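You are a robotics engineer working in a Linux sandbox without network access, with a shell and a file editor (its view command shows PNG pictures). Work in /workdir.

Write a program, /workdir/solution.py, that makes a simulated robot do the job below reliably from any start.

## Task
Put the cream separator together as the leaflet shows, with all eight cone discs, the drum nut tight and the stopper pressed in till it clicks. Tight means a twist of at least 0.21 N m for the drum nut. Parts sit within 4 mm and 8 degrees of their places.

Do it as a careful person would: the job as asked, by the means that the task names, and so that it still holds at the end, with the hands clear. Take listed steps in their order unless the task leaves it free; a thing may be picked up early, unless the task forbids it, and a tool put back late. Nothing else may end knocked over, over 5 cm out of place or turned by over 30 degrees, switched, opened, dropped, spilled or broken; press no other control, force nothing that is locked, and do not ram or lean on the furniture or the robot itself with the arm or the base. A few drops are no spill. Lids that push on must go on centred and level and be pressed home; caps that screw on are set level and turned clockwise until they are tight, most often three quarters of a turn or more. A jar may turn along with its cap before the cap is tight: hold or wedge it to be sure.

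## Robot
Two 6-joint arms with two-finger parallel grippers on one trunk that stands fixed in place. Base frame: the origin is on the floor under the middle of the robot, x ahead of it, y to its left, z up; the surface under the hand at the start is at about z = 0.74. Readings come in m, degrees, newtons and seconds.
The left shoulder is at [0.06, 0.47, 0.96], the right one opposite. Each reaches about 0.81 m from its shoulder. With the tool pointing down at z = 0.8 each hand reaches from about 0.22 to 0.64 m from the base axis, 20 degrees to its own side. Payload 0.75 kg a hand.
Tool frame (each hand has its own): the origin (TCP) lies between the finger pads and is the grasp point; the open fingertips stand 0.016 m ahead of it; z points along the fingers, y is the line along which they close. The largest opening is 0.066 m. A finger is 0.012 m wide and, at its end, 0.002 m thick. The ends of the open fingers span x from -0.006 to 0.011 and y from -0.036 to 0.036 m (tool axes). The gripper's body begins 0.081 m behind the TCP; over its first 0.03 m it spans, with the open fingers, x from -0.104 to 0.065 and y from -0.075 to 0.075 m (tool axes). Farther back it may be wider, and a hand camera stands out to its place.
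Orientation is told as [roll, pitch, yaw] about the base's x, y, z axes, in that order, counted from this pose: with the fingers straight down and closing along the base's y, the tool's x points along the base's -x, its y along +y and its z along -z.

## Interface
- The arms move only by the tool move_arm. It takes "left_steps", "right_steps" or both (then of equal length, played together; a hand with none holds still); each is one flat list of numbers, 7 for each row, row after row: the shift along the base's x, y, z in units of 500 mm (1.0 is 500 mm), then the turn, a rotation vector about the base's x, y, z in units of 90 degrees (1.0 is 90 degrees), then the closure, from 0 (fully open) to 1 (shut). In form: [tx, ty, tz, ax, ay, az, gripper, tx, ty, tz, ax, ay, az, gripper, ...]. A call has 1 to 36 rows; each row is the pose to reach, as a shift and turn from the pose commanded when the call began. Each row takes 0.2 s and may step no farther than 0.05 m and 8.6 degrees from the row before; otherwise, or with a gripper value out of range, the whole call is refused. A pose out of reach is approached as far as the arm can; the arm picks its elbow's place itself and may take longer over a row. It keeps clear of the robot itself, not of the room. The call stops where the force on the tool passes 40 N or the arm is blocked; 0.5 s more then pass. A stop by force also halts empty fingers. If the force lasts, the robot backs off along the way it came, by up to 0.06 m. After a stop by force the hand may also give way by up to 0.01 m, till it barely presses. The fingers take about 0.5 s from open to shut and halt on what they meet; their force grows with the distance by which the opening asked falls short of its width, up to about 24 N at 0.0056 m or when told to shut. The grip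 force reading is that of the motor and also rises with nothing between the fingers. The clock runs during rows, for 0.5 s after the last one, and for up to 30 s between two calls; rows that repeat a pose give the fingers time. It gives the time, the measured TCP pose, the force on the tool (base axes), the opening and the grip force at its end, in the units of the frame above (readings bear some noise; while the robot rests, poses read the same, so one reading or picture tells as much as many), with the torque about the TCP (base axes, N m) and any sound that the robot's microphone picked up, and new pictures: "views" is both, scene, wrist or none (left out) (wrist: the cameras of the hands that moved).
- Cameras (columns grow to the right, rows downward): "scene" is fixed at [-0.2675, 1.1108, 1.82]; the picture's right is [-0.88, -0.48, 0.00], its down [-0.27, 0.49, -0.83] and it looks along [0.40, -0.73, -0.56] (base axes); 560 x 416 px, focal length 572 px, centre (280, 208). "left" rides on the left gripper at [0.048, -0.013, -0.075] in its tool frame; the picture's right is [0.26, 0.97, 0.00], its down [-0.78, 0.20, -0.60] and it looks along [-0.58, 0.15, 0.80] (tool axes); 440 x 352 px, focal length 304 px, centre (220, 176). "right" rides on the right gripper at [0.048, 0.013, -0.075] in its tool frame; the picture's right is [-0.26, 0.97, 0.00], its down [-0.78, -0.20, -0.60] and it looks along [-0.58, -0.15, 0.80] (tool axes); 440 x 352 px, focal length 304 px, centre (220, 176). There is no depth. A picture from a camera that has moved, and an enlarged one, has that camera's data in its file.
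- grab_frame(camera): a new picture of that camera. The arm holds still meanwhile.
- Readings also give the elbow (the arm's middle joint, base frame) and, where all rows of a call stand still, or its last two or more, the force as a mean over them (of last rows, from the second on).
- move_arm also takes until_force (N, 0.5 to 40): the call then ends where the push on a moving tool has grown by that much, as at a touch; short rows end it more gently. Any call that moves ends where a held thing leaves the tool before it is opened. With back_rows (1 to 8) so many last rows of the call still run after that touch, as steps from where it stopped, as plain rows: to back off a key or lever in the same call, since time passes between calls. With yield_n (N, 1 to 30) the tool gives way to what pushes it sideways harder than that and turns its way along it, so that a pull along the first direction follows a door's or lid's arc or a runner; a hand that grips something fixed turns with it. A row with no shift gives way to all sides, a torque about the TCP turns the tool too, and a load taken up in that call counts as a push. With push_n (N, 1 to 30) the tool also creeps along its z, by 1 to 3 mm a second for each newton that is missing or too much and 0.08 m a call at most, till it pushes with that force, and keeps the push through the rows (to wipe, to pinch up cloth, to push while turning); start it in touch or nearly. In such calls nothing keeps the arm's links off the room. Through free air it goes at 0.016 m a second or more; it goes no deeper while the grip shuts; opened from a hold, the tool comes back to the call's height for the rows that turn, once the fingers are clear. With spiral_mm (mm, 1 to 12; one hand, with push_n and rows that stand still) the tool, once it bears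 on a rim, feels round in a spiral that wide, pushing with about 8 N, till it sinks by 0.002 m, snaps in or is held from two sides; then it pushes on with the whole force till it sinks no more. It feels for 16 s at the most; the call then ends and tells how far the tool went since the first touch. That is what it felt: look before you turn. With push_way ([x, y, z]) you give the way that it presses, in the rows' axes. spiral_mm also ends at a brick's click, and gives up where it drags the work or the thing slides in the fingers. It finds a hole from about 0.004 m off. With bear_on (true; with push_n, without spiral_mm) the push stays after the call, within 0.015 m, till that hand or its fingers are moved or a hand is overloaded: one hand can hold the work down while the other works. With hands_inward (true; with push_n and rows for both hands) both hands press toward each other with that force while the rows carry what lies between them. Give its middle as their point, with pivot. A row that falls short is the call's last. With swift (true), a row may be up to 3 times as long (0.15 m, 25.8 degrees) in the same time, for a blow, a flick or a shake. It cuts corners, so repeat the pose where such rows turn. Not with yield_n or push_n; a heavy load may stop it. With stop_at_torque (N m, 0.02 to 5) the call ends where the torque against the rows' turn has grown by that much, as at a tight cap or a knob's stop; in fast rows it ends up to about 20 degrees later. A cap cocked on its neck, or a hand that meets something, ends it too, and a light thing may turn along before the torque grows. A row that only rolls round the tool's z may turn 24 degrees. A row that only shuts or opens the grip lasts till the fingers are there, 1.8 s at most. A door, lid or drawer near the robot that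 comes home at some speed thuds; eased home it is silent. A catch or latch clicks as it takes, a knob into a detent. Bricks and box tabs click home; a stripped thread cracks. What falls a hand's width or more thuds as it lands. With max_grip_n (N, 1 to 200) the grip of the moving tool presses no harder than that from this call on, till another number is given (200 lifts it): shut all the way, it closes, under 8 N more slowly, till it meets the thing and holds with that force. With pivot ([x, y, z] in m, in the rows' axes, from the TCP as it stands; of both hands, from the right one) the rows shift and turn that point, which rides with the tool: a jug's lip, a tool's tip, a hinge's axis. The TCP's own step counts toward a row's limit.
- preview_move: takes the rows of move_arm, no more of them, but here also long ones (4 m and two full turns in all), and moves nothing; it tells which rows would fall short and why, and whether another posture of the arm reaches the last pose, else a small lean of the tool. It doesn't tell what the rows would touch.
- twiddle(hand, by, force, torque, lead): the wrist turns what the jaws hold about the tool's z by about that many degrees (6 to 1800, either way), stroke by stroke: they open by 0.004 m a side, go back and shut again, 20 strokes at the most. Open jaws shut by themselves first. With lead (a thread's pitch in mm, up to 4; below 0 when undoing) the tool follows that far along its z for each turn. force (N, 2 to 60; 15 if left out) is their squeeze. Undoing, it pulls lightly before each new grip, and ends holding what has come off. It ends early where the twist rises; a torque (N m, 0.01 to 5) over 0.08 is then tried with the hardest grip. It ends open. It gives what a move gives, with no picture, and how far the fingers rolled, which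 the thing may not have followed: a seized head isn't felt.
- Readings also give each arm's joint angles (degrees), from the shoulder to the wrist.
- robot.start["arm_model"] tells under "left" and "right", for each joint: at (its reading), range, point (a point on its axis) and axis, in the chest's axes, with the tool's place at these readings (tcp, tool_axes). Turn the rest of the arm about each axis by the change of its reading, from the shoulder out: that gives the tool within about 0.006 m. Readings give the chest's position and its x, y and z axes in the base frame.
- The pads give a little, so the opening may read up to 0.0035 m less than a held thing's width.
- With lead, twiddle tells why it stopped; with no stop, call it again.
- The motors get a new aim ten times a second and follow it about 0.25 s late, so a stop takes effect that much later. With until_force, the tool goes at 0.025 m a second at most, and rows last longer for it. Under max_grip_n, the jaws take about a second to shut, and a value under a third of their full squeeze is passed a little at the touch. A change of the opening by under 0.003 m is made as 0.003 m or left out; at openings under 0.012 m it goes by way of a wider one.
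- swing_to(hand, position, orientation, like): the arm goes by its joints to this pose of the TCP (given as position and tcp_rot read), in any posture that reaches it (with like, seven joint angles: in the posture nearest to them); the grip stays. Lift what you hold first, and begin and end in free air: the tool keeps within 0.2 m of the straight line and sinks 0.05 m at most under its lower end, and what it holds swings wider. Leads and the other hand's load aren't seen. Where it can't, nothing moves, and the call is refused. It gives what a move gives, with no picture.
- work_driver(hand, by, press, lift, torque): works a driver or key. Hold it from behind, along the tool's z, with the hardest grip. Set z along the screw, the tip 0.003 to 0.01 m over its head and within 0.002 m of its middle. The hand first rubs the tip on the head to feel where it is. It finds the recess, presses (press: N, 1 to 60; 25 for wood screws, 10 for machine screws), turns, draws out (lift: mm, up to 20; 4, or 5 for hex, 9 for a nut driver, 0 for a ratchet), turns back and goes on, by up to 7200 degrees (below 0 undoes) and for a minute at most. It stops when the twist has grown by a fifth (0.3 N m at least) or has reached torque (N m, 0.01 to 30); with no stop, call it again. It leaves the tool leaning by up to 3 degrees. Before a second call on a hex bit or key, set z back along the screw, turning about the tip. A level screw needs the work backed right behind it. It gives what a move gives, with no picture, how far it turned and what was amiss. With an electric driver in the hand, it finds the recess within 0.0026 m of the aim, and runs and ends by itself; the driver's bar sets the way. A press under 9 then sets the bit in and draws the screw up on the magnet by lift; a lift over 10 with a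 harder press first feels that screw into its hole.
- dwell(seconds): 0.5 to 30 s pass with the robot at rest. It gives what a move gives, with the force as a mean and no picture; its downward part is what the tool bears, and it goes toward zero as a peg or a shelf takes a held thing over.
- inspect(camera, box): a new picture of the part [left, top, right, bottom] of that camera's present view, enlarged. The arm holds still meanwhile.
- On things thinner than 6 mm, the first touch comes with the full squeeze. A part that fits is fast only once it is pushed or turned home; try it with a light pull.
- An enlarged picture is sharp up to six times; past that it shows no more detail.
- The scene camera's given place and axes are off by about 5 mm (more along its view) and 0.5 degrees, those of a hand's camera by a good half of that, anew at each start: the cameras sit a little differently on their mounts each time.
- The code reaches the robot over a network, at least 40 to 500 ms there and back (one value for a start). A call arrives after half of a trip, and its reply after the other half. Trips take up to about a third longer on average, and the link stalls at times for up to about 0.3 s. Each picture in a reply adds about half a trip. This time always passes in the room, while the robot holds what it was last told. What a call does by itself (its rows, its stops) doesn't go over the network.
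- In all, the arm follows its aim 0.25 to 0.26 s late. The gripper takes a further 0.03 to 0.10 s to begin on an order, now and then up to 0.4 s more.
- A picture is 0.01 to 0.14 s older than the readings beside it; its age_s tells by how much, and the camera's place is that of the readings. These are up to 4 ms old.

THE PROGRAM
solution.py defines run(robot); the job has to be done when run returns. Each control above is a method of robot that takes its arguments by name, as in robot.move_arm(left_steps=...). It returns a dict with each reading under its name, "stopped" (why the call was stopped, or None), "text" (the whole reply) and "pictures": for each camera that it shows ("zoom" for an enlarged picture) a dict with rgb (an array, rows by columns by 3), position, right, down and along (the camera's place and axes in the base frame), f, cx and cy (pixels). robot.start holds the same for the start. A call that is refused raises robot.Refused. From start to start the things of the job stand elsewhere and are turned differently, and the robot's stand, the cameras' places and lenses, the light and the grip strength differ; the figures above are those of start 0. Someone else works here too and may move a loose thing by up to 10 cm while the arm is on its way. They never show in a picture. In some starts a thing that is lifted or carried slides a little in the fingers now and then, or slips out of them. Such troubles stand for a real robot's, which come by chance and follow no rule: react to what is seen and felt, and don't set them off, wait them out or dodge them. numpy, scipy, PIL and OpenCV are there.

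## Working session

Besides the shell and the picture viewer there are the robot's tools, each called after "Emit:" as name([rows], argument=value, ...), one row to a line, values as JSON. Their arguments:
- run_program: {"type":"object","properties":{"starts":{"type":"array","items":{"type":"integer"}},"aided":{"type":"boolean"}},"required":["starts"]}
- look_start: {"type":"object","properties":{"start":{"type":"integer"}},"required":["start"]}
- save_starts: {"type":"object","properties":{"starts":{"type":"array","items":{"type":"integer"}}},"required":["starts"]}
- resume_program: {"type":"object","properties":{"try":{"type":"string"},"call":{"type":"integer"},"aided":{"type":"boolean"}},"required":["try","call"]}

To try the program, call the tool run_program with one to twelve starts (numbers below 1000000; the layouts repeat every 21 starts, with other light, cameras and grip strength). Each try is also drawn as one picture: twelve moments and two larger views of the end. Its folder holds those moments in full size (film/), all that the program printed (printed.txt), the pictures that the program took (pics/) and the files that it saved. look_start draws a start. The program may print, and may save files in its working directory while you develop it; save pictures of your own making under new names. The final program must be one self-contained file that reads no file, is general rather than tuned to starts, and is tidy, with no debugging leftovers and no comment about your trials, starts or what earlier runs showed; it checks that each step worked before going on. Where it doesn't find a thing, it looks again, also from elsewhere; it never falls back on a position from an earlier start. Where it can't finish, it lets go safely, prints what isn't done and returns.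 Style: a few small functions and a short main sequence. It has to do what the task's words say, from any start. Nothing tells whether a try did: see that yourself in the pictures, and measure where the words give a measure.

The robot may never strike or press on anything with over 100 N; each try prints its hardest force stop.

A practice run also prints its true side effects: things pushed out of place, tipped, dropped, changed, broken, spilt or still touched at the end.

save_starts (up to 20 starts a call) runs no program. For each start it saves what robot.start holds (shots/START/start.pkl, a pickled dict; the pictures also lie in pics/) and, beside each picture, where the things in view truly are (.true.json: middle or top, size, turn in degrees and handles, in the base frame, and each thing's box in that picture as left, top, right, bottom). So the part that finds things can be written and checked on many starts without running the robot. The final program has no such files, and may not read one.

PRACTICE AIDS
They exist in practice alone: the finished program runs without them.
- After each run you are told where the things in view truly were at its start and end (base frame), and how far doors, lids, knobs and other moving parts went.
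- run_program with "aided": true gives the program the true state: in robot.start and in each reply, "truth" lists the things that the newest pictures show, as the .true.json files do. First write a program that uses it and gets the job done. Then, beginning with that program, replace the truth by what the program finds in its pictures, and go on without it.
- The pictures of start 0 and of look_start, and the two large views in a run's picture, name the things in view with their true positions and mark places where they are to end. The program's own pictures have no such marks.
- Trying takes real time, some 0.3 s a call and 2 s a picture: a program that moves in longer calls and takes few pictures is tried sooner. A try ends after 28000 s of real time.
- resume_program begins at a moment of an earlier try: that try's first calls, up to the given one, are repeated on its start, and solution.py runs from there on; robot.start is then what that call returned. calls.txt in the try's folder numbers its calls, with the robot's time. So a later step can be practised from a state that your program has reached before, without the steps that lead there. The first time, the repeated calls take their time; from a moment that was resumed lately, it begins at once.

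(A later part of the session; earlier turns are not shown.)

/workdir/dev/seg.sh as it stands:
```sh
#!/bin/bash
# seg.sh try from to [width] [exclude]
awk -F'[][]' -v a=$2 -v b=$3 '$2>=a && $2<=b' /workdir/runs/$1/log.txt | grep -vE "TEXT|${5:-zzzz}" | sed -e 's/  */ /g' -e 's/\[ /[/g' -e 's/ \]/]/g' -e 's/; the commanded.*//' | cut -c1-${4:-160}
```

View /workdir/runs/050_start66/film.png

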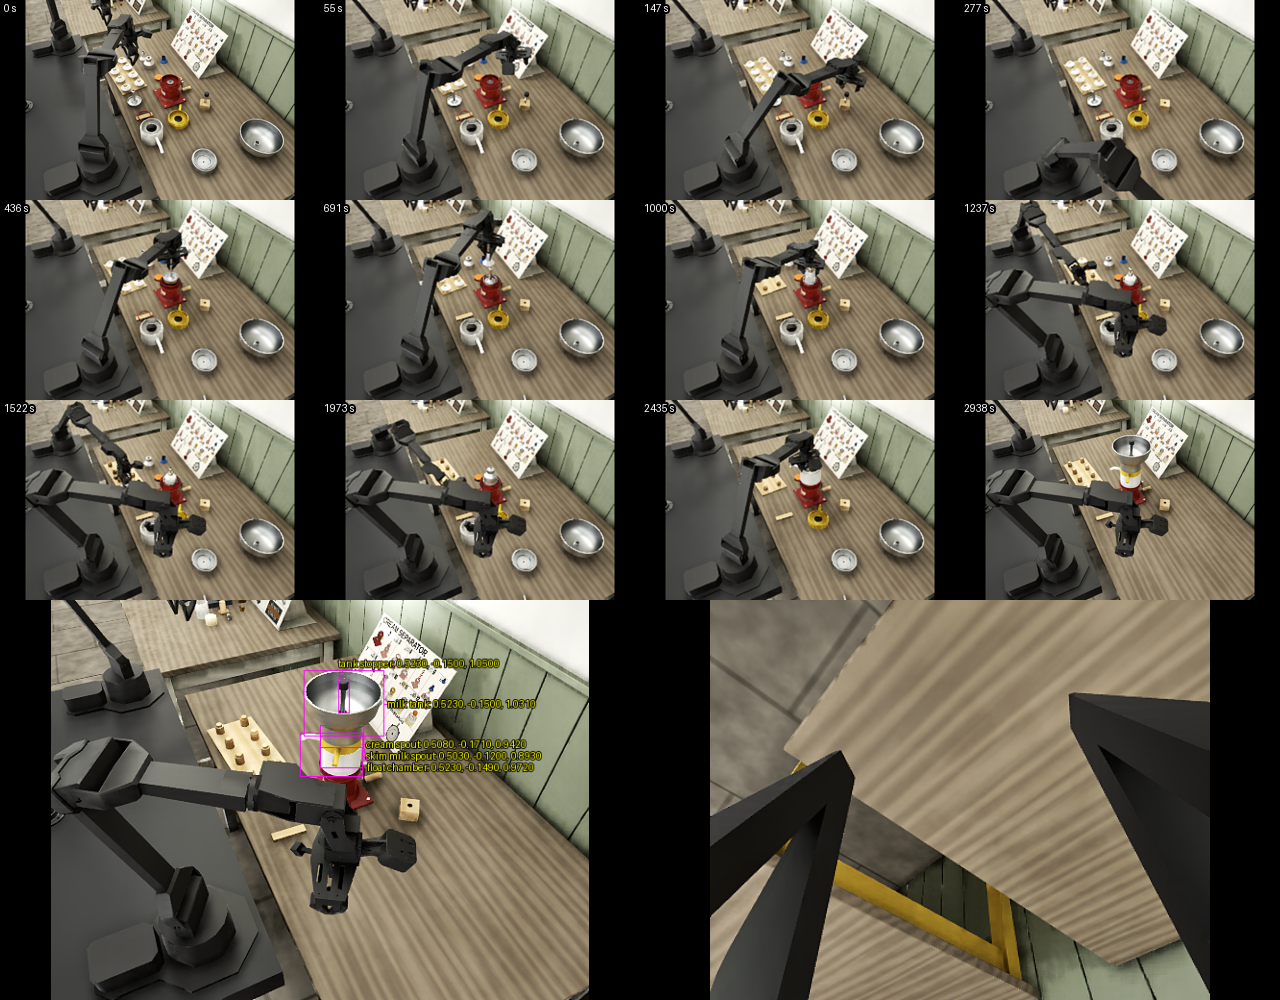

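```bash
cd /workdir; dev/seg.sh 050_start64 1095 1135 220; echo ...; dev/seg.sh 050_start64 1160 1192 220; dev/seg.sh 050_start64 975 1013 200 | grep -E "look|truth|MOVE"; ls runs/050_start64/look_11*
```

```text
[1095] PRESS at [0.1 0.9 -1.4] rot [0.3 -0. 0.1] F [-0.8, -0.9, 5.2] gap 22.1
[1096] PRESS at [0.3 0.9 -1.5] rot [0.3 -0.1 0.1] F [3.8, -1.4, 9.7] gap 22.1
[1097] PRESS at [0.7 1.2 -1.5] rot [0.4 -0.1 0.] F [6.1, -0.7, 11.6] gap 22.1
[1098] PRESS at [0.9 1.5 -1.5] rot [0.5 -0.1 -0.1] F [4.0, 0.1, 11.0] gap 22.1
[1099] PRESS at [0.8 1.4 -1.6] rot [0.4 -0.2 -0.1] F [-0.7, -0.4, 9.4] gap 22.1
[1100] PRESS at [0.1 0.6 -1.6] rot [0.1 -0.1 0.1] F [-2.4, 0.3, 8.9] gap 22.1
[1101] PRESS at [0.1 0.5 -1.6] rot [-0. -0. 0.] F [6.0, -0.6, 13.4] gap 22.1
[1102] PRESS at [-0.5 0.3 -1.7] rot [-0.1 0.1 0.1] F [-4.8, 0.9, 11.4] gap 22.1
[1103] PRESS at [-0.5 -0. -1.7] rot [-0.2 0.1 0.1] F [2.1, 0.5, 14.6] gap 22.1
[1104] PRESS at [-0.5 -0.1 -1.8] rot [-0.2 0.2 -0.1] F [3.3, -1.1, 18.2] gap 22.1
[1105] PRESS at [-0.2 -0.1 -1.9] rot [-0.2 0.2 -0.3] F [4.9, -0.5, 21.2] gap 22.1
[1106] SOUND snap
[1106] PRESS at [-0.1 0.2 -2.7] rot [-0.2 0.2 -0.3] F [7.3, 2.2, 19.6] gap 22.1
[1107] PRESS at [0.6 0.6 -2.3] rot [0.1 -0. -0.1] F [0.5, -0.1, -1.5] gap 22.1
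[1109] grip 32.1 -> 32.1 0.0 moved [-1.2 0.1 0.4]
[1111] grip 66.0 -> 66.0 0.1 moved [-0.7 0.3 1.]
[1112] go right [2. 6. 71. 35. 81. 117.] err [-0.3 -2.1 1.1] 0.6s
[1113] look r free sup 0.69/243 ch [0.2 1.1 -4.6 -0.2 0.4 0.] stopper rel [3.9 0.8 254.4] lean [0.4 0.2] | peg:0.46/133/0 peg:0.35/135/1 peg:0.27/141/2 peg:0.08/121/0 peg:0.34/139/0
[1113] MOVED True stopper rel [3.9 0.8 254.4] lean [0.4 0.2] yaw -1 aside 0.9 over -4.5
[1113] MOVE stopper [0.529, -0.306, 0.994] right cost 3.4 tilt -48 side 1 az 252 252 to bowl [0.528, -0.307]
[1114] grip 66.0 -> 66.0 0.1 moved [-0.1 0.3 1.]
[1115] go right [2. 12. 74. 47. 79. 102.] err [-0.3 0.2 0.8] 0.5s
[1116] look r free sup 0.72/291 ch [-0.2 -0.1 0.9 0.5 -0.2 -0.1] stopper rel [3.8 0.7 255.4] lean [0.1 -0.2] | bowl:0.36/490/4 peg:0.49/128/0 peg:0.48/129/0 peg:0.36/134/0 peg:0.37/141/3 peg:0.33/136/0
[1117] straight to z 370.8 err [0.7 1.5 -0.1] F [14.7, 0.6, 3.8] gap 38.9 
[1118] settle [0.6 1.5 -0.2] -> [-0.4 0.6 0.3] rot [0.1 -0.1 -0.] calls 1 F [14.4, 1.8, 4.0]
[1119] straight to z 352.8 err [1.7 0.1 -1.4] F [1.9, 0.7, 4.8] gap 38.9 
[1121] settle [1.7 0.2 -1.3] -> [0.3 0.1 -1.4] rot [0.6 -0. 0.7] calls 2 F [-10.6, 0.2, -3.9]
[1122] look r free sup 0.60/330 ch [0.3 -0.5 1.1 -0.1 0.1 1.1] stopper rel [4.1 0.1 256.5] lean [0.2 -0.2] | bowl:0.45/382/0
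[1124] settle [0.4 0.3 -2.6] -> [-0.1 -0.7 -0.] rot [0.4 -0.2 0.9] calls 2 F [-9.6, 1.0, -4.5]
[1125] grip 0.0 -> 22.3 32.5 moved [0.2 -0. 0.3]
[1126] straight to z 355.1 err [0.8 -0.3 -1.2] F [13.0, -0.2, 3.9] gap 22.3 foot 256.3
[1127] PRESS at [1.1 -0.2 -2.7] rot [0.1 -0.2 0.] F [-3.6, -0.6, -0.4] gap 22.3
[1128] PRESS at [1.2 -0.1 -2.7] rot [0.1 -0.2 0.] F [8.8, 0.1, 6.9] gap 22.3
[1129] PRESS at [1.3 -0.1 -2.7] rot [0.1 -0.2 -0.1] F [4.6, -1.1, 6.1] gap 22.3
[1130] PRESS at [0.7 -0.3 -2.7] rot [-0. -0.1 0.1] F [0.1, 1.2, 3.3] gap 22.3
[1131] PRESS at [0.2 -0.4 -2.8] rot [0. 0.2 -0.2] F [2.2, -0.1, 4.2] gap 22.3
[1132] PRESS at [0.3 -0.3 -2.8] rot [0. 0.2 -0.2] F [9.4, 0.1, 11.9] gap 22.3
[1133] PRESS at [0.2 -0.3 -2.8] rot [0. 0.2 -0.2] F [-1.2, -0.2, 6.6] gap 22.3
[1134] PRESS at [0.2 -0.3 -2.8] rot [0. 0.2 -0.2] F [8.9, -0.9, 15.0] gap 22.3
[1135] PRESS at [0.3 -0.1 -2.8] rot [0.1 0. -0.3] F [12.4, 0.2, 16.1] gap 22.3
...
[1161] settle [1.8 1.4 2.9] -> [0.8 -0.3 2.3] rot [0.7 -1. -1.2] calls 5 F [9.8, 0.1, 9.1]
[1162] PRESS at [-3.4 -2. 5.4] rot [-0.8 0.3 0.7] F [-10.6, -1.0, -1.7] gap 8.8
[1163] PRESS at [-1.5 0.4 5.5] rot [-0.6 0.1 0.7] F [-9.5, -1.9, -0.2] gap 8.8
[1164] PRESS at [-0.5 2. 5.4] rot [0. 0.5 0.4] F [-5.6, -0.6, 2.8] gap 8.8
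[1165] PRESS at [2.2 1.7 5.5] rot [0.1 0. -0.] F [5.4, 1.0, 9.8] gap 8.8
[1166] PRESS at [1.5 2.2 5.3] rot [0.4 0.1 0.] F [8.7, 1.8, 12.9] gap 8.8
[1167] PRESS at [1.1 0.9 5.1] rot [0.3 0.1 0.] F [8.4, 1.2, 13.7] gap 8.8
[1168] PRESS at [0.2 -0.5 5.1] rot [0.1 -0.2 0.1] F [2.4, 1.1, 10.2] gap 8.8
[1169] PRESS at [-0. -0.6 5.1] rot [0.1 -0.2 0.1] F [1.9, 0.9, 11.3] gap 8.8
[1170] PRESS at [-0. -0.6 5.1] rot [0.1 0.1 -0.2] F [4.6, 0.5, 14.5] gap 8.8
[1171] PRESS at [-0.2 -1.1 5.] rot [0. 0.1 -0.2] F [3.6, -0.3, 15.0] gap 8.8
[1172] PRESS at [-0.8 -1.2 4.8] rot [-0. 0.2 -0.1] F [-6.5, -0.7, 10.3] gap 8.8
[1173] PRESS at [-0.6 -1.2 4.8] rot [-0.1 0.2 -0.1] F [-6.2, 0.0, 13.7] gap 8.8
[1174] PRESS at [1.1 -0.5 5.1] rot [-0.1 -0.1 -0.4] F [1.1, 0.3, 17.8] gap 8.8
[1175] PRESS at [-0.1 -0.3 4.8] rot [-0.1 0.1 -0.1] F [-8.0, -0.8, 16.0] gap 8.8
[1176] PRESS at [-0.1 -0.2 4.8] rot [-0.1 -0. 0.] F [-2.8, -0.9, 17.9] gap 8.8
[1177] PRESS at [0.1 -0.1 4.8] rot [-0.1 -0.1 0.] F [-6.9, -1.0, 18.0] gap 8.8
[1178] PRESS at [0.9 0.1 4.9] rot [-0.1 -0.2 -0.] F [2.2, -0.5, 23.3] gap 8.8
[1179] PRESS at [0.1 1.4 4.6] rot [0.4 0.1 -0.] F [4.8, 0.3, 25.0] gap 8.8
[1180] PRESS at [-1.6 1.9 4.6] rot [0.5 0.4 0.4] F [-6.3, 0.3, 21.7] gap 8.8
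[1181] PRESS at [0.4 1.2 4.6] rot [0.4 0. -0.] F [-5.6, -0.5, 22.7] gap 8.8
[1182] PRESS at [0.3 1.2 4.5] rot [0.3 0. -0.] F [-4.1, -0.6, 22.9] gap 8.8
[1183] PRESS at [0.3 1.1 4.5] rot [0.3 0. 0.1] F [1.1, -0.7, 27.1] gap 8.8
[1184] PRESS at [-0.1 1.1 4.4] rot [0.3 0.1 0.2] F [0.6, 1.3, 26.9] gap 8.8
[1185] PRESS at [-1.5 -0.4 5.7] rot [-0.4 -0. 0.3] F [-8.7, -1.8, -3.1] gap 8.8
[1185] TROUBLE the stopper does not click
[1188] grip 66.0 -> 66.0 0.1 moved [-0.4 0. 1.1]
[1189] go right [2. 6. 71. 35. 81. 117.] err [0.6 -0.6 1.1] 0.7s
[1190] look r free sup 0.72/240 ch [0.4 0.4 -4.8 -0.6 0.1 -0.] stopper rel [4.3 0.1 254.2] lean [0.1 0.6] | peg:0.46/134/1 peg:0.26/135/0 peg:0.35/141/2 peg:0.20/121/0 peg:0.30/139/1
[1190] SEARCH stopper [0.529, -0.306, 0.994]
[1191] go right [2. 14. 58. 27. 92. 121.] err [-0.5 -0. 0.4] 0.7s
[976] look r held sup 0.80/240 ch [0. 0. -0.5 0.9 -0.4 0.1] float rel [2.4 0.3 242.9] lean [0.8 0.4] | stop:0.36/158/1
[976] truth [0.524, -0.3, 0.993] [0.984, 1.003] yaw 107.0 tilt 1 est [0.5272, -0.3062, 0.9919] -165
[981] look r held sup 0.81/240 ch [0.1 -0.4 0.2 1.5 0.5 0.1] float rel [2.4 1. 235.] lean [1.4 -0.1] | stop:0.36/142/1
[981] truth [0.524, -0.3, 0.986] [0.976, 0.996] yaw 107.0 tilt 2 est [0.5274, -0.3056, 0.984] -164
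[987] look r free sup 0.82/184 ch [2.7 2. -0.2 -2.4 3.3 -0.] float rel [5.4 2.1 223.8] lean [3.3 2.4] | cham:0.42/1680/4
[987] truth [0.528, -0.296, 0.976] [0.963, 0.99] yaw 107.0 tilt 6 est [0.5306, -0.3041, 0.9728] -164
[987] MOVED True float rel [5.4 2.1 223.8] lean [3.3 2.4] yaw -164 aside 3.5 over 1.7
[987] MOVE float [0.53, -0.304, 0.964] right cost 2.2 tilt 10 side 1 az 48 48 to float chamber [0.527, -0.306]
[990] look r free sup 0.58/359 ch [0.9 2.7 1.6 4.4 -1.9 -1.9] float rel [6.3 4.8 225.4] lean [1.4 -2.1] | 
[990] truth [0.528, -0.296, 0.976] [0.963, 0.99] yaw 107.0 tilt 6 est [0.5311, -0.3021, 0.9744] -166
[994] look r free sup 0.49/412 ch [0.3 -0.3 0.6 1. -0.6 -1.] float rel [6.6 4.5 226.] lean [0.7 -3.1] | 
[994] truth [0.528, -0.297, 0.976] [0.963, 0.989] yaw 108.0 tilt 6 est [0.5314, -0.3026, 0.975] -167
[999] look r held sup 0.71/348 ch [-0.5 -0.1 -0.4 2.8 -3.2 -0.2] float rel [2.3 0.1 225.8] lean [-4. -0.5] | 
[999] truth [0.525, -0.3, 0.976] [0.964, 0.988] yaw 107.0 tilt 5 est [0.5263, -0.3066, 0.9747] -168
[1007] look r held sup 0.66/348 ch [-0.1 -0. 0.5 0.5 -1.2 -0.1] float rel [2.5 -1.3 225.] lean [-1.2 0.8] | 
[1007] truth [0.525, -0.302, 0.976] [0.966, 0.986] yaw 107.0 tilt 1 est [0.527, -0.3078, 0.974] -168
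[1013] look r free sup 0.69/252 ch [0.6 -1.2 -1.6 -0.2 -0.8 -0.1] float rel [3.2 -1.3 222.4] lean [-0.8 0.2] | 
[1013] truth [0.525, -0.302, 0.973] [0.964, 0.982] yaw 107.0 tilt 0 est [0.5277, -0.3078, 0.9714] -168
[1013] MOVED True float rel [3.2 -1.3 222.4] lean [-0.8 0.2] yaw -168 aside 1.3 over -1.3
[1013] MOVE bowl [0.645, -0.8, 0.74] right cost 0.3 tilt 0 side -1 az 252 324 to float chamber [0.527, -0.307]
runs/050_start64/look_1113.jpg
runs/050_start64/look_1116.jpg
runs/050_start64/look_1122.jpg
runs/050_start64/look_1154.jpg
runs/050_start64/look_1190.jpg
```

```bash
cd /workdir; grep -hE "MOVED" runs/050_start6[3467]/log.txt | sed -e 's/  */ /g' -e 's/\[ /[/g' | awk '{print}' | grep -vE "cone disc" | cut -c1-140
```

```text
[79] MOVED True drum base rel [0. 0.3 111.7] lean [0.1 -0. ] yaw 13 aside 0.2 over 1.4
[135] MOVED True sealing ring rel [-0.4 0.7 117.6] lean [0.2 0.2] yaw 144 aside 0.9 over -0.3
[182] MOVED True disc carrier rel [1. -1.1 121.6] lean [-0.9 1.1] yaw -72 aside 1.3 over 4.3
[634] MOVED True necked disc rel [-1. 0.2 153.5] lean [0.3 -0.2] yaw 73 aside 1.1 over -0.4
[669] MOVED True drum hood rel [-52.5 239.6 -0.5] lean [-0.4 -0.3] yaw 0 aside 1.2 over -0.2
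[706] MOVED True drum hood rel [0.6 -0.1 121. ] lean [-0.3 -0.1] yaw -13 aside 0.4 over -0.8
[827] MOVED True drum nut rel [0.3 0. 197.3] lean [-1.4 -0.4] yaw -7 aside 0.3 over 0.2
[866] MOVED True skim milk spout rel [0.7 0.1 113.1] lean [0.1 0.1] yaw 124 aside 0.6 over -0.7
[904] MOVED True cream spout rel [1.7 0.5 184.9] lean [0.1 0.1] yaw -124 aside 1.0 over -1.0
[948] MOVED True float chamber rel [1.5 2.3 211.1] lean [-0. -0.2] yaw 99 aside 1.7 over -0.5
[980] MOVED True float rel [3.8 1.7 222.6] lean [-1.5 0.2] yaw -36 aside 2.5 over -0.7
[1009] MOVED True bowl rel [0.9 1.3 245.8] lean [0.2 -0.8] yaw 32 aside 0.7 over 0.3
[1072] MOVED True stopper rel [-0. 2.2 258.7] lean [0.2 -1.1] yaw -11 aside 1.1 over -0.2
[86] MOVED True drum base rel [-0.8 0.5 114. ] lean [0.1 0.1] yaw -74 aside 1.0 over 3.8
[127] MOVED True sealing ring rel [0.6 0.4 118.1] lean [-0.8 1.1] yaw 27 aside 1.6 over 1.0
[192] MOVED True disc carrier rel [1.5 0.5 120. ] lean [-1.3 0.4] yaw -109 aside 1.4 over 2.6
[595] MOVED True necked disc rel [2. -0.1 153.1] lean [0.6 -0.4] yaw -99 aside 1.3 over -0.6
[621] MOVED True drum hood rel [-23.1 335.7 -0.9] lean [0.1 0.4] yaw -23 aside 1.8 over -0.7
[687] MOVED True drum hood rel [1.1 0.3 122. ] lean [0.5 0. ] yaw -72 aside 0.5 over 0.3
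[818] MOVED True drum nut rel [1. 0.6 195.8] lean [-0.3 -1.3] yaw -33 aside 0.6 over -1.3
[858] MOVED True skim milk spout rel [0.9 0.3 112.9] lean [0.4 -0.6] yaw 124 aside 0.7 over -0.5
[899] MOVED True cream spout rel [2.5 -0.1 184.4] lean [0.4 -0.4] yaw -125 aside 1.1 over -1.1
[921] MOVED False float chamber rel [-144.4 -531.5 -1.2] lean [0.5 0.1] yaw 0 aside 552.2 over -212.4
[955] MOVED True float chamber rel [2.6 -0.3 210.7] lean [0.4 -0.4] yaw 37 aside 0.2 over -0.4
[987] MOVED True float rel [5.4 2.1 223.8] lean [3.3 2.4] yaw -164 aside 3.5 over 1.7
[1013] MOVED True float rel [3.2 -1.3 222.4] lean [-0.8 0.2] yaw -168 aside 1.3 over -1.3
[1041] MOVED True bowl rel [3.5 -0.7 245.9] lean [0.5 -0.3] yaw 74 aside 0.7 over 0.1
[1113] MOVED True stopper rel [3.9 0.8 254.4] lean [0.4 0.2] yaw -1 aside 0.9 over -4.5
[1262] MOVED False stopper rel [110.7 702.4 3.5] lean [-57.1 -1.8] yaw -179 aside 710.2 over -249.6
[81] MOVED laydown [0.359, -0.7, 0.75] [-6. -56.8]
[83] MOVED True stopper rel [-154.9 -501.2 7.5] lean [-6.8 -56.8] yaw -93 aside 638.8 over 7.4
[123] MOVED laydown [0.377, -0.759, 0.75] [-17.7 -54.4]
[125] MOVED True stopper rel [-124.1 -560.5 5.1] lean [-18.1 -54.3] yaw -115 aside 742.6 over 5.0
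[168] MOVED True drum base rel [0.3 -0.7 110.6] lean [0. 0.1] yaw 84 aside 0.8 over 0.4
[227] MOVED True sealing ring rel [-0.9 0.3 116.6] lean [-0.2 -0.3] yaw 131 aside 1.2 over -1.2
[269] MOVED True disc carrier rel [-243.8 34.6 0.9] lean [0.3 0.1] yaw 84 aside 2.0 over 1.0
[320] MOVED True disc carrier rel [1.4 -0.5 121.8] lean [-1.1 0.7] yaw -59 aside 1.3 over 4.4
[832] MOVED True necked disc rel [-183. 34.2 0.4] lean [0.2 0. ] yaw -23 aside 1.8 over 0.5
[868] MOVED True necked disc rel [0.6 -0.6 153.1] lean [0. 0.1] yaw -72 aside 0.8 over -0.9
[905] MOVED True drum hood rel [-182.4 32.8 -0.4] lean [-0.2 -0.3] yaw -51 aside 3.0 over -0.2
[950] MOVED True drum hood rel [0.6 0.3 120.8] lean [-0.2 -0.3] yaw -15 aside 0.6 over -0.9
[987] MOVED True drum nut rel [-141.1 -10.7 -0.2] lean [1.1 -1.8] yaw 1 aside 6.5 over 0.4
[1156] MOVED True drum nut rel [0.3 0.6 196.5] lean [-0.4 -1. ] yaw -18 aside 0.4 over -0.7
[1210] MOVED True skim milk spout rel [0.6 0.5 113.1] lean [0.6 -0.4] yaw 125 aside 0.4 over -0.2
[1245] MOVED True cream spout rel [1.7 1.3 184.8] lean [0.1 -0.1] yaw -125 aside 1.0 over -1.0
[1279] MOVED True float chamber rel [1.3 1.3 211. ] lean [0. -0.1] yaw -10 aside 0.3 over -0.6
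[1310] MOVED True float rel [-181.4 31.4 0.8] lean [0.1 -0.6] yaw 37 aside 4.1 over 1.1
[1352] MOVED True float rel [-1.2 -0.1 225.5] lean [2. -0.5] yaw 101 aside 2.7 over 2.5
[1384] MOVED True bowl rel [0.4 0.3 246.5] lean [0.1 -0.1] yaw 51 aside 1.1 over 0.4
[1455] MOVED True stopper rel [1.1 2.2 259.6] lean [-0.1 -1.4] yaw 58 aside 1.6 over 0.7
[86] MOVED True drum base rel [-0.6 -0.3 112.8] lean [-0.1 -0. ] yaw 56 aside 0.8 over 2.6
[134] MOVED True sealing ring rel [-1.1 -1.1 117.9] lean [0. 0.3] yaw 112 aside 0.9 over 0.0
[178] MOVED True disc carrier rel [1.3 1.4 122.4] lean [-1.6 0.2] yaw -47 aside 1.7 over 5.2
[198] MOVED True disc carrier rel [0.1 0.6 119.8] lean [-2.3 1.7] yaw -47 aside 0.4 over 3.2
[658] MOVED False necked disc rel [219.1 -5.5 0.3] lean [0.1 0.1] yaw -0 aside 219.0 over -153.6
[703] MOVED True necked disc rel [1.8 1.7 153.5] lean [0.3 0.4] yaw 7 aside 2.3 over -0.3
[748] MOVED True drum hood rel [-26.6 296.5 -0.2] lean [-0.2 0.3] yaw -19 aside 3.3 over 0.0
[804] MOVED True drum hood rel [1.3 0.6 121.8] lean [-0.2 0. ] yaw -32 aside 1.3 over -0.1
[931] MOVED True drum nut rel [0.1 0.7 197.8] lean [-1.3 -1.2] yaw -31 aside 0.2 over 0.8
[968] MOVED True skim milk spout rel [-0.2 0.7 113.3] lean [-0. 0.4] yaw 126 aside 0.5 over -0.3
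[1014] MOVED True cream spout rel [1.2 1.2 185.3] lean [0. -0.5] yaw -125 aside 0.9 over -0.2
[1043] MOVED True float chamber rel [0.7 1.1 210.9] lean [-0.2 -0. ] yaw 52 aside 0.4 over -0.6
[1084] MOVED True float rel [1.8 2.3 223.6] lean [-1.2 0.5] yaw -32 aside 1.8 over 0.2
[1127] MOVED True bowl rel [0.6 1.1 246.4] lean [0.1 0.2] yaw 49 aside 0.4 over 0.3
[1204] MOVED True stopper rel [0.1 3. 258. ] lean [0.1 -1.3] yaw 13 aside 2.3 over -0.9
```

```bash
cd /workdir; grep -h "SOUND" runs/0[345]*/log.txt | sed 's/^\[[0-9]*\] //' | sort | uniq -c; grep -h "TEXT" runs/0[45]*/log.txt | sed 's/^\[[0-9]*\] //' | sed 's/[0-9.]\+/N/g' | sort | uniq -c | sort -rn | head -20 | cut -c1-260; for s in 63 64 66 67; do grep -B1 "MOVED True \(disc carrier\|drum base\)" runs/050_start$s/log.txt | cut -c1-150; done
```

```text
     22 SOUND snap
      5 SOUND thud
      2 SOUND thud, thud
     33 TEXT 
     24 TEXT stopped in row N (right hand): the torque grew by the amount asked; the commanded pose is now the measured one
     12 TEXT heard: snap
      7 TEXT right hand out of reach, approached as far as the arm can: row N (row N: joint N at its end (N is at the shoulder); short by N m and N degrees)
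      5 TEXT stops so far: N, the hardest at N N
      4 TEXT stops so far: N, the hardest at N N | stopped in row N (left hand): the force on the tool passed its limit at N N (the readings are from after the stop); the commanded pose is now the measured one
      3 TEXT heard: thud
      1 TEXT stops so far: N, the hardest at N N | stopped in row N (right hand): the force on the tool passed its limit at N N (the readings are from after the stop); the commanded pose is now the measured one
      1 TEXT stopped in row N (right hand): the held thing left the tool; the commanded pose is now the measured one
      1 TEXT right hand out of reach, approached as far as the arm can: row N (row N: the arm is stretched; short by N m and N degrees)
      1 TEXT right hand out of reach, approached as far as the arm can: row N (row N: joint N at its end (N is at the shoulder); short by N m and N degrees) | heard: thud, thud
      1 TEXT left hand out of reach, approached as far as the arm can: row N (row N: the arm can't take that pose from this posture; short by N m and N degrees)
      1 TEXT heard: thud, thud
[79]      truth [0.473, -0.25, 0.897] [0.85, 0.945] yaw -88.0 tilt 0 est [0.4736, -0.2511, 0.8992] 13
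[79]  MOVED True drum base rel [  0.    0.3 111.7] lean [ 0.1 -0. ] yaw 13 aside 0.2 over 1.4
--
[182]      truth [0.473, -0.25, 0.89] [0.86, 0.92] yaw -89.0 tilt 2 est [0.4738, -0.2515, 0.8906] -71
[182]  MOVED True disc carrier rel [  1.   -1.1 121.6] lean [-0.9  1.1] yaw -72 aside 1.3 over 4.3
[86]      truth [0.523, -0.3, 0.897] [0.85, 0.945] yaw 2.0 tilt 0 est [0.5249, -0.3066, 0.9015] -74
[86]  MOVED True drum base rel [ -0.8   0.5 114. ] lean [0.1 0.1] yaw -74 aside 1.0 over 3.8
--
[192]      truth [0.524, -0.299, 0.887] [0.858, 0.916] yaw -166.0 tilt 0 est [0.526, -0.3065, 0.8889] -109
[192]  MOVED True disc carrier rel [  1.5   0.5 120. ] lean [-1.3  0.4] yaw -109 aside 1.4 over 2.6
[168]      truth [0.523, -0.15, 0.897] [0.85, 0.945] yaw 3.0 tilt 0 est [0.5226, -0.1467, 0.8981] 84
[168]  MOVED True drum base rel [  0.3  -0.7 110.6] lean [0.  0.1] yaw 84 aside 0.8 over 0.4
--
[269]      truth [0.28, -0.113, 0.769] [0.74, 0.798] yaw -24.0 tilt 0 est [0.2789, -0.1115, 0.7699] 84
[269]  MOVED True disc carrier rel [-243.8   34.6    0.9] lean [0.3 0.1] yaw 84 aside 2.0 over 1.0
--
[320]      truth [0.524, -0.15, 0.89] [0.859, 0.92] yaw -168.0 tilt 2 est [0.5235, -0.1462, 0.8908] -58
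[320]  MOVED True disc carrier rel [  1.4  -0.5 121.8] lean [-1.1  0.7] yaw -59 aside 1.3 over 4.4
[86]      truth [0.473, -0.25, 0.897] [0.85, 0.945] yaw 90.0 tilt 0 est [0.469, -0.2492, 0.9003] 56
[86]  MOVED True drum base rel [ -0.6  -0.3 112.8] lean [-0.1 -0. ] yaw 56 aside 0.8 over 2.6
--
[178]      truth [0.474, -0.25, 0.89] [0.859, 0.92] yaw 61.0 tilt 2 est [0.47, -0.2477, 0.8914] -47
[178]  MOVED True disc carrier rel [  1.3   1.4 122.4] lean [-1.6  0.2] yaw -47 aside 1.7 over 5.2
--
[198]      truth [0.474, -0.25, 0.887] [0.858, 0.916] yaw 62.0 tilt 0 est [0.4683, -0.2477, 0.8888] -46
[198]  MOVED True disc carrier rel [  0.1   0.6 119.8] lean [-2.3  1.7] yaw -47 aside 0.4 over 3.2
```

```bash
cd /workdir; for s in 63 66 67 64; do echo == $s; grep -B1 "MOVED True \(cone disc\|necked\|drum hood\|sealing\|drum nut\)" runs/050_start$s/log.txt | grep -v "^--" | paste - - | sed -e 's/  */ /g' -e 's/\[ /[/g' | awk '{print $2,$3,$4,$5,$6,$7,$10,$11, $20,$21,$22,$23,$24,$25,$(NF-3),$(NF-2),$(NF-1),$NF}'; done; dev/seg.sh 050_start63 160 182 180
```

```text
== 63
truth [0.473, -0.25, 0.86] [0.858, 0.862] tilt 0 sealing ring rel [-0.4 0.7 117.6] aside 0.9 over -0.3
truth [0.474, -0.251, 0.874] [0.863, 0.884] tilt 2 cone disc rel [0.5 -1. 126.6] aside 1.0 over 5.9
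truth [0.473, -0.25, 0.878] [0.867, 0.888] tilt 2 cone disc rel [0.3 -0.6 129.8] aside 0.5 over 4.9
truth [0.473, -0.25, 0.882] [0.871, 0.892] tilt 2 cone disc rel [0.2 -0.3 133.8] aside 0.3 over 4.9
truth [0.474, -0.251, 0.882] [0.871, 0.892] tilt 2 cone disc rel [-0. 0.1 134.3] aside 0.4 over 5.1
truth [0.473, -0.25, 0.882] [0.871, 0.892] tilt 2 cone disc rel [0.2 1. 133.8] aside 1.0 over 4.5
truth [0.473, -0.251, 0.882] [0.871, 0.892] tilt 2 cone disc rel [0.2 0.4 134.1] aside 0.4 over 4.7
truth [0.472, -0.251, 0.879] [0.87, 0.888] tilt 0 cone disc rel [-0.6 1.8 132.6] aside 2.0 over 4.0
truth [0.473, -0.249, 0.883] [0.874, 0.892] tilt 0 cone disc rel [0. 0.4 135. aside 0.4 over 1.2
truth [0.473, -0.25, 0.887] [0.878, 0.896] tilt 0 cone disc rel [0.3 -1. 138.9] aside 1.1 over 1.5
truth [0.474, -0.25, 0.891] [0.882, 0.9] tilt 0 cone disc rel [1. -0. 142.6] aside 0.9 over 0.8
truth [0.333, 0.002, 0.771] [0.762, 0.78] tilt 0 cone disc rel [-140.4 252.3 23. aside 1.1 over 1.1
truth [0.473, -0.25, 0.895] [0.886, 0.904] tilt 0 cone disc rel [0.4 0.5 146.6] aside 0.5 over 1.0
truth [0.473, -0.25, 0.899] [0.89, 0.908] tilt 0 cone disc rel [0.2 -0. 150.4] aside 0.1 over 0.5
truth [0.472, -0.25, 0.912] [0.893, 0.931] tilt 0 necked disc rel [-1. 0.2 153.5] aside 1.1 over -0.4
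truth [0.42, -0.011, 0.777] [0.74, 0.815] tilt 0 drum hood rel [-52.5 239.6 -0.5] aside 1.2 over -0.2
truth [0.473, -0.25, 0.899] [0.862, 0.937] tilt 0 drum hood rel [0.6 -0.1 121. aside 0.4 over -0.8
look r free sup 0.64/280 ch -0.2 0.4 lean [-1.4 -0.4] | peg:0.46/151/4 peg:0.50/108/0 aside 0.3 over 0.2
== 66
truth [0.522, -0.151, 0.86] [0.858, 0.862] tilt 0 sealing ring rel [-0.9 0.3 116.6] aside 1.2 over -1.2
truth [0.523, -0.151, 0.874] [0.863, 0.884] tilt 2 cone disc rel [0.7 -0.6 125.3] aside 0.5 over 4.4
truth [0.523, -0.15, 0.878] [0.867, 0.888] tilt 2 cone disc rel [0.9 -0.1 129.6] aside 0.8 over 4.6
truth [0.523, -0.15, 0.879] [0.87, 0.888] tilt 0 cone disc rel [-0.2 -1.1 131.8] aside 1.0 over 2.1
truth [0.523, -0.149, 0.883] [0.874, 0.892] tilt 0 cone disc rel [-0. 1. 134.8] aside 1.0 over 1.0
truth [0.523, -0.15, 0.887] [0.878, 0.896] tilt 0 cone disc rel [-0.1 -0.7 138.7] aside 0.7 over 0.8
truth [0.309, 0.003, 0.771] [0.762, 0.78] tilt 0 cone disc rel [-215.6 151.6 22.2] aside 4.8 over 0.4
truth [0.523, -0.149, 0.891] [0.882, 0.9] tilt 0 cone disc rel [0.3 0.8 142.8] aside 0.8 over 1.0
truth [0.312, 0.002, 0.771] [0.762, 0.78] tilt 0 cone disc rel [-211.5 150.8 22.8] aside 1.6 over 0.9
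truth [0.524, -0.15, 0.895] [0.886, 0.904] tilt 0 cone disc rel [0.7 -0. 146.7] aside 0.5 over 0.9
truth [0.312, 0.0, 0.771] [0.762, 0.78] tilt 0 cone disc rel [-212.2 149.2 23.5] aside 3.3 over 1.8
truth [0.522, -0.15, 0.899] [0.89, 0.908] tilt 0 cone disc rel [-0.4 0.3 150.3] aside 0.6 over 0.4
truth [0.341, -0.115, 0.759] [0.74, 0.778] tilt 0 necked disc rel [-183. 34.2 0.4] aside 1.8 over 0.5
truth [0.523, -0.151, 0.912] [0.893, 0.931] tilt 0 necked disc rel [0.6 -0.6 153.1] aside 0.8 over -0.9
truth [0.341, -0.117, 0.777] [0.74, 0.815] tilt 0 drum hood rel [-182.4 32.8 -0.4] aside 3.0 over -0.2
truth [0.523, -0.15, 0.899] [0.862, 0.937] tilt 0 drum hood rel [0.6 0.3 120.8] aside 0.6 over -0.9
look r free sup 0.81/309 ch -0.2 1.8 -0.2] lean [1.1 -1.8] | [987] aside 6.5 over 0.4
look r free sup 0.80/283 ch -1. 1. 196.5] lean [-0.4 -1. ] | aside 0.4 over -0.7
== 67
truth [0.472, -0.251, 0.86] [0.858, 0.862] tilt 0 sealing ring rel [-1.1 -1.1 117.9] aside 0.9 over 0.0
truth [0.473, -0.25, 0.871] [0.862, 0.88] tilt 0 cone disc rel [-0.6 0.1 123.4] aside 0.6 over 1.6
truth [0.474, -0.249, 0.875] [0.866, 0.884] tilt 0 cone disc rel [-0.6 1.1 128.9] aside 1.1 over 3.2
truth [0.474, -0.25, 0.879] [0.87, 0.888] tilt 0 cone disc rel [-1. 0.5 133.2] aside 1.1 over 3.5
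truth [0.474, -0.25, 0.883] [0.874, 0.892] tilt 0 cone disc rel [-2.4 -0.5 139.3] aside 2.5 over 6.5
truth [0.473, -0.249, 0.883] [0.874, 0.892] tilt 0 cone disc rel [-0.6 -0.2 137. aside 0.7 over 3.8
truth [0.473, -0.249, 0.887] [0.878, 0.896] tilt 0 cone disc rel [0.1 -0.1 141.1] aside 0.2 over 3.5
truth [0.474, -0.25, 0.891] [0.882, 0.9] tilt 0 cone disc rel [0.1 1.3 144.3] aside 1.1 over 2.5
truth [0.337, 0.038, 0.771] [0.762, 0.78] tilt 0 cone disc rel [-136.3 287.4 23. aside 2.5 over 1.2
truth [0.474, -0.249, 0.895] [0.886, 0.904] tilt 0 cone disc rel [0.8 0.5 147.6] aside 0.8 over 1.7
truth [0.337, 0.039, 0.771] [0.762, 0.78] tilt 0 cone disc rel [-136.7 288.5 23. aside 1.5 over 1.1
truth [0.474, -0.249, 0.899] [0.89, 0.908] tilt 0 cone disc rel [-0. 1. 152.2] aside 0.8 over 2.4
truth [0.474, -0.249, 0.912] [0.893, 0.931] tilt 0 necked disc rel [1.8 1.7 153.5] aside 2.3 over -0.3
truth [0.447, 0.046, 0.777] [0.74, 0.815] tilt 0 drum hood rel [-26.6 296.5 -0.2] aside 3.3 over 0.0
truth [0.474, -0.25, 0.9] [0.862, 0.937] tilt 0 drum hood rel [1.3 0.6 121.8] aside 1.3 over -0.1
look r free sup 0.64/272 ch 0.3 1.2 197.8] lean [-1.3 -1.2] | peg:0.50/108/0 aside 0.2 over 0.8
== 64
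truth [0.524, -0.299, 0.86] [0.858, 0.862] tilt 0 sealing ring rel [0.6 0.4 118.1] aside 1.6 over 1.0
truth [0.524, -0.301, 0.871] [0.862, 0.88] tilt 0 cone disc rel [0.2 -1.3 125.3] aside 1.6 over 3.4
truth [0.523, -0.3, 0.875] [0.866, 0.884] tilt 0 cone disc rel [0.5 -0.8 129.5] aside 1.0 over 3.7
truth [0.524, -0.301, 0.879] [0.87, 0.888] tilt 0 cone disc rel [1.5 -1.8 132.6] aside 2.1 over 2.6
truth [0.523, -0.3, 0.883] [0.874, 0.892] tilt 0 cone disc rel [1. -0.3 135. aside 0.6 over 1.3
truth [0.524, -0.299, 0.887] [0.878, 0.896] tilt 0 cone disc rel [1.6 0.9 138.6] aside 1.2 over 0.8
truth [0.524, -0.3, 0.891] [0.882, 0.9] tilt 0 cone disc rel [1.7 -0.1 143.3] aside 1.0 over 1.5
truth [0.522, -0.301, 0.895] [0.886, 0.904] tilt 0 cone disc rel [-0.8 -0.8 147.5] aside 1.8 over 1.5
truth [0.388, -0.006, 0.771] [0.762, 0.78] tilt 0 cone disc rel [-133.1 294.5 24.1] aside 2.9 over 2.4
truth [0.523, -0.299, 0.899] [0.89, 0.908] tilt 0 cone disc rel [-2. -0.4 151.6] aside 2.7 over 4.4
truth [0.524, -0.3, 0.912] [0.893, 0.931] tilt 0 necked disc rel [2. -0.1 153.1] aside 1.3 over -0.6
truth [0.497, 0.034, 0.777] [0.74, 0.815] tilt 0 drum hood rel [-23.1 335.7 -0.9] aside 1.8 over -0.7
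truth [0.524, -0.299, 0.9] [0.862, 0.937] tilt 0 drum hood rel [1.1 0.3 122. aside 0.5 over 0.3
look r free sup 0.65/220 ch -1.7 1.3 195.8] lean [-0.3 -1.3] | hous:0.44/522/0 aside 0.6 over -1.3
[160] straight to z 232.2 err [0.5 -0.3 0.7] F [2.9, -0.5, 3.6] gap 20.5 foot 184.7
[162] settle [0.8 -0.5 0.] -> [0.6 -0.8 -1.6] rot [-0.3 -0.2 -0.2] calls 2 F [0.2, -1.5, 2.8]
[163] straight to z 219.3 err [-0.2 1. 0.7] F [0.3, 0.3, 4.6] gap 20.5 foot 171.8
[165] settle [-0.3 1. 0.] -> [-2.4 -1.8 -1.8] rot [-0.6 0.7 0.3] calls 2 F [-10.3, -5.6, -4.0]
[166] straight to z 206.2 err [-0.2 -0. -0.8] F [1.3, 0.7, 2.9] gap 20.5 foot 157.3
[166] settle [-0.5 -0.4 0.] -> [-0.5 -0.4 0.] rot [-0.4 0.4 -0.1] calls 0 F [1.3, 0.7, 2.9]
[167] straight to z 193.4 err [-0.8 0.3 -3.2] F [2.3, 2.1, 3.3] gap 20.5 foot 142.0
[169] settle [-0.8 0.4 0.] -> [-1.2 0.2 -2.5] rot [0.2 0.1 0.2] calls 2 F [-4.6, -2.8, 0.2]
[170] straight to z 175.7 err [0.6 -0.5 0.] F [0.0, 1.0, 3.6] gap 20.5 foot 127.5
[170] settle [0.6 -0.6 0.] -> [0.6 -0.6 0.] rot [-0.1 0. 0.] calls 0 F [0.0, 1.0, 3.6]
[171] straight to z 163.7 err [1. -0. 6.3] F [3.5, 1.0, 11.0] gap 20.5 foot 121.8
[173] settle [1.3 0.2 0.] -> [0.8 -0. -0.3] rot [0. -0.3 0.5] calls 2 F [5.5, 2.9, 11.4]
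[174] straight to z 162.2 err [0.8 0.3 5.8] F [1.5, 0.2, 16.5] gap 20.7 foot 119.7
[176] look r held sup 0.55/627 ch [1.1 -1.5 -1.7 2.1 1.1 -0.3] disc carrier rel [0.8 -1.4 121.] lean [-0.3 2.2] | 
[176] truth [0.474, -0.251, 0.89] [0.86, 0.92] yaw -89.0 tilt 2 est [0.4739, -0.2512, 0.89] -71
[178] grip 30.5 -> 30.6 0.1 moved [0. 0. 0.2]
[180] grip 66.0 -> 65.6 0.0 moved [0.1 0.4 1.5]
[181] go right [29. 15. 81. 0. 84. 4.] err [1. -0.5 0.1] 0.4s
[182] look r free sup 0.61/588 ch [0.4 -1.2 3.6 -1.1 -0.9 0.] disc carrier rel [1. -1.1 121.6] lean [-0.9 1.1] | 
[182] truth [0.473, -0.25, 0.89] [0.86, 0.92] yaw -89.0 tilt 2 est [0.4738, -0.2515, 0.8906] -71
[182] MOVED True disc carrier rel [1. -1.1 121.6] lean [-0.9 1.1] yaw -72 aside 1.3 over 4.3
[182] CHECKPOINT 3 339s
[182] STEP 3 cone disc
[182] MOVE cone disc [0.251, -0.087, 0.762] right cost 2.1 tilt 10 side 1 az 180 12 to drum base [0.474, -0.251]
```

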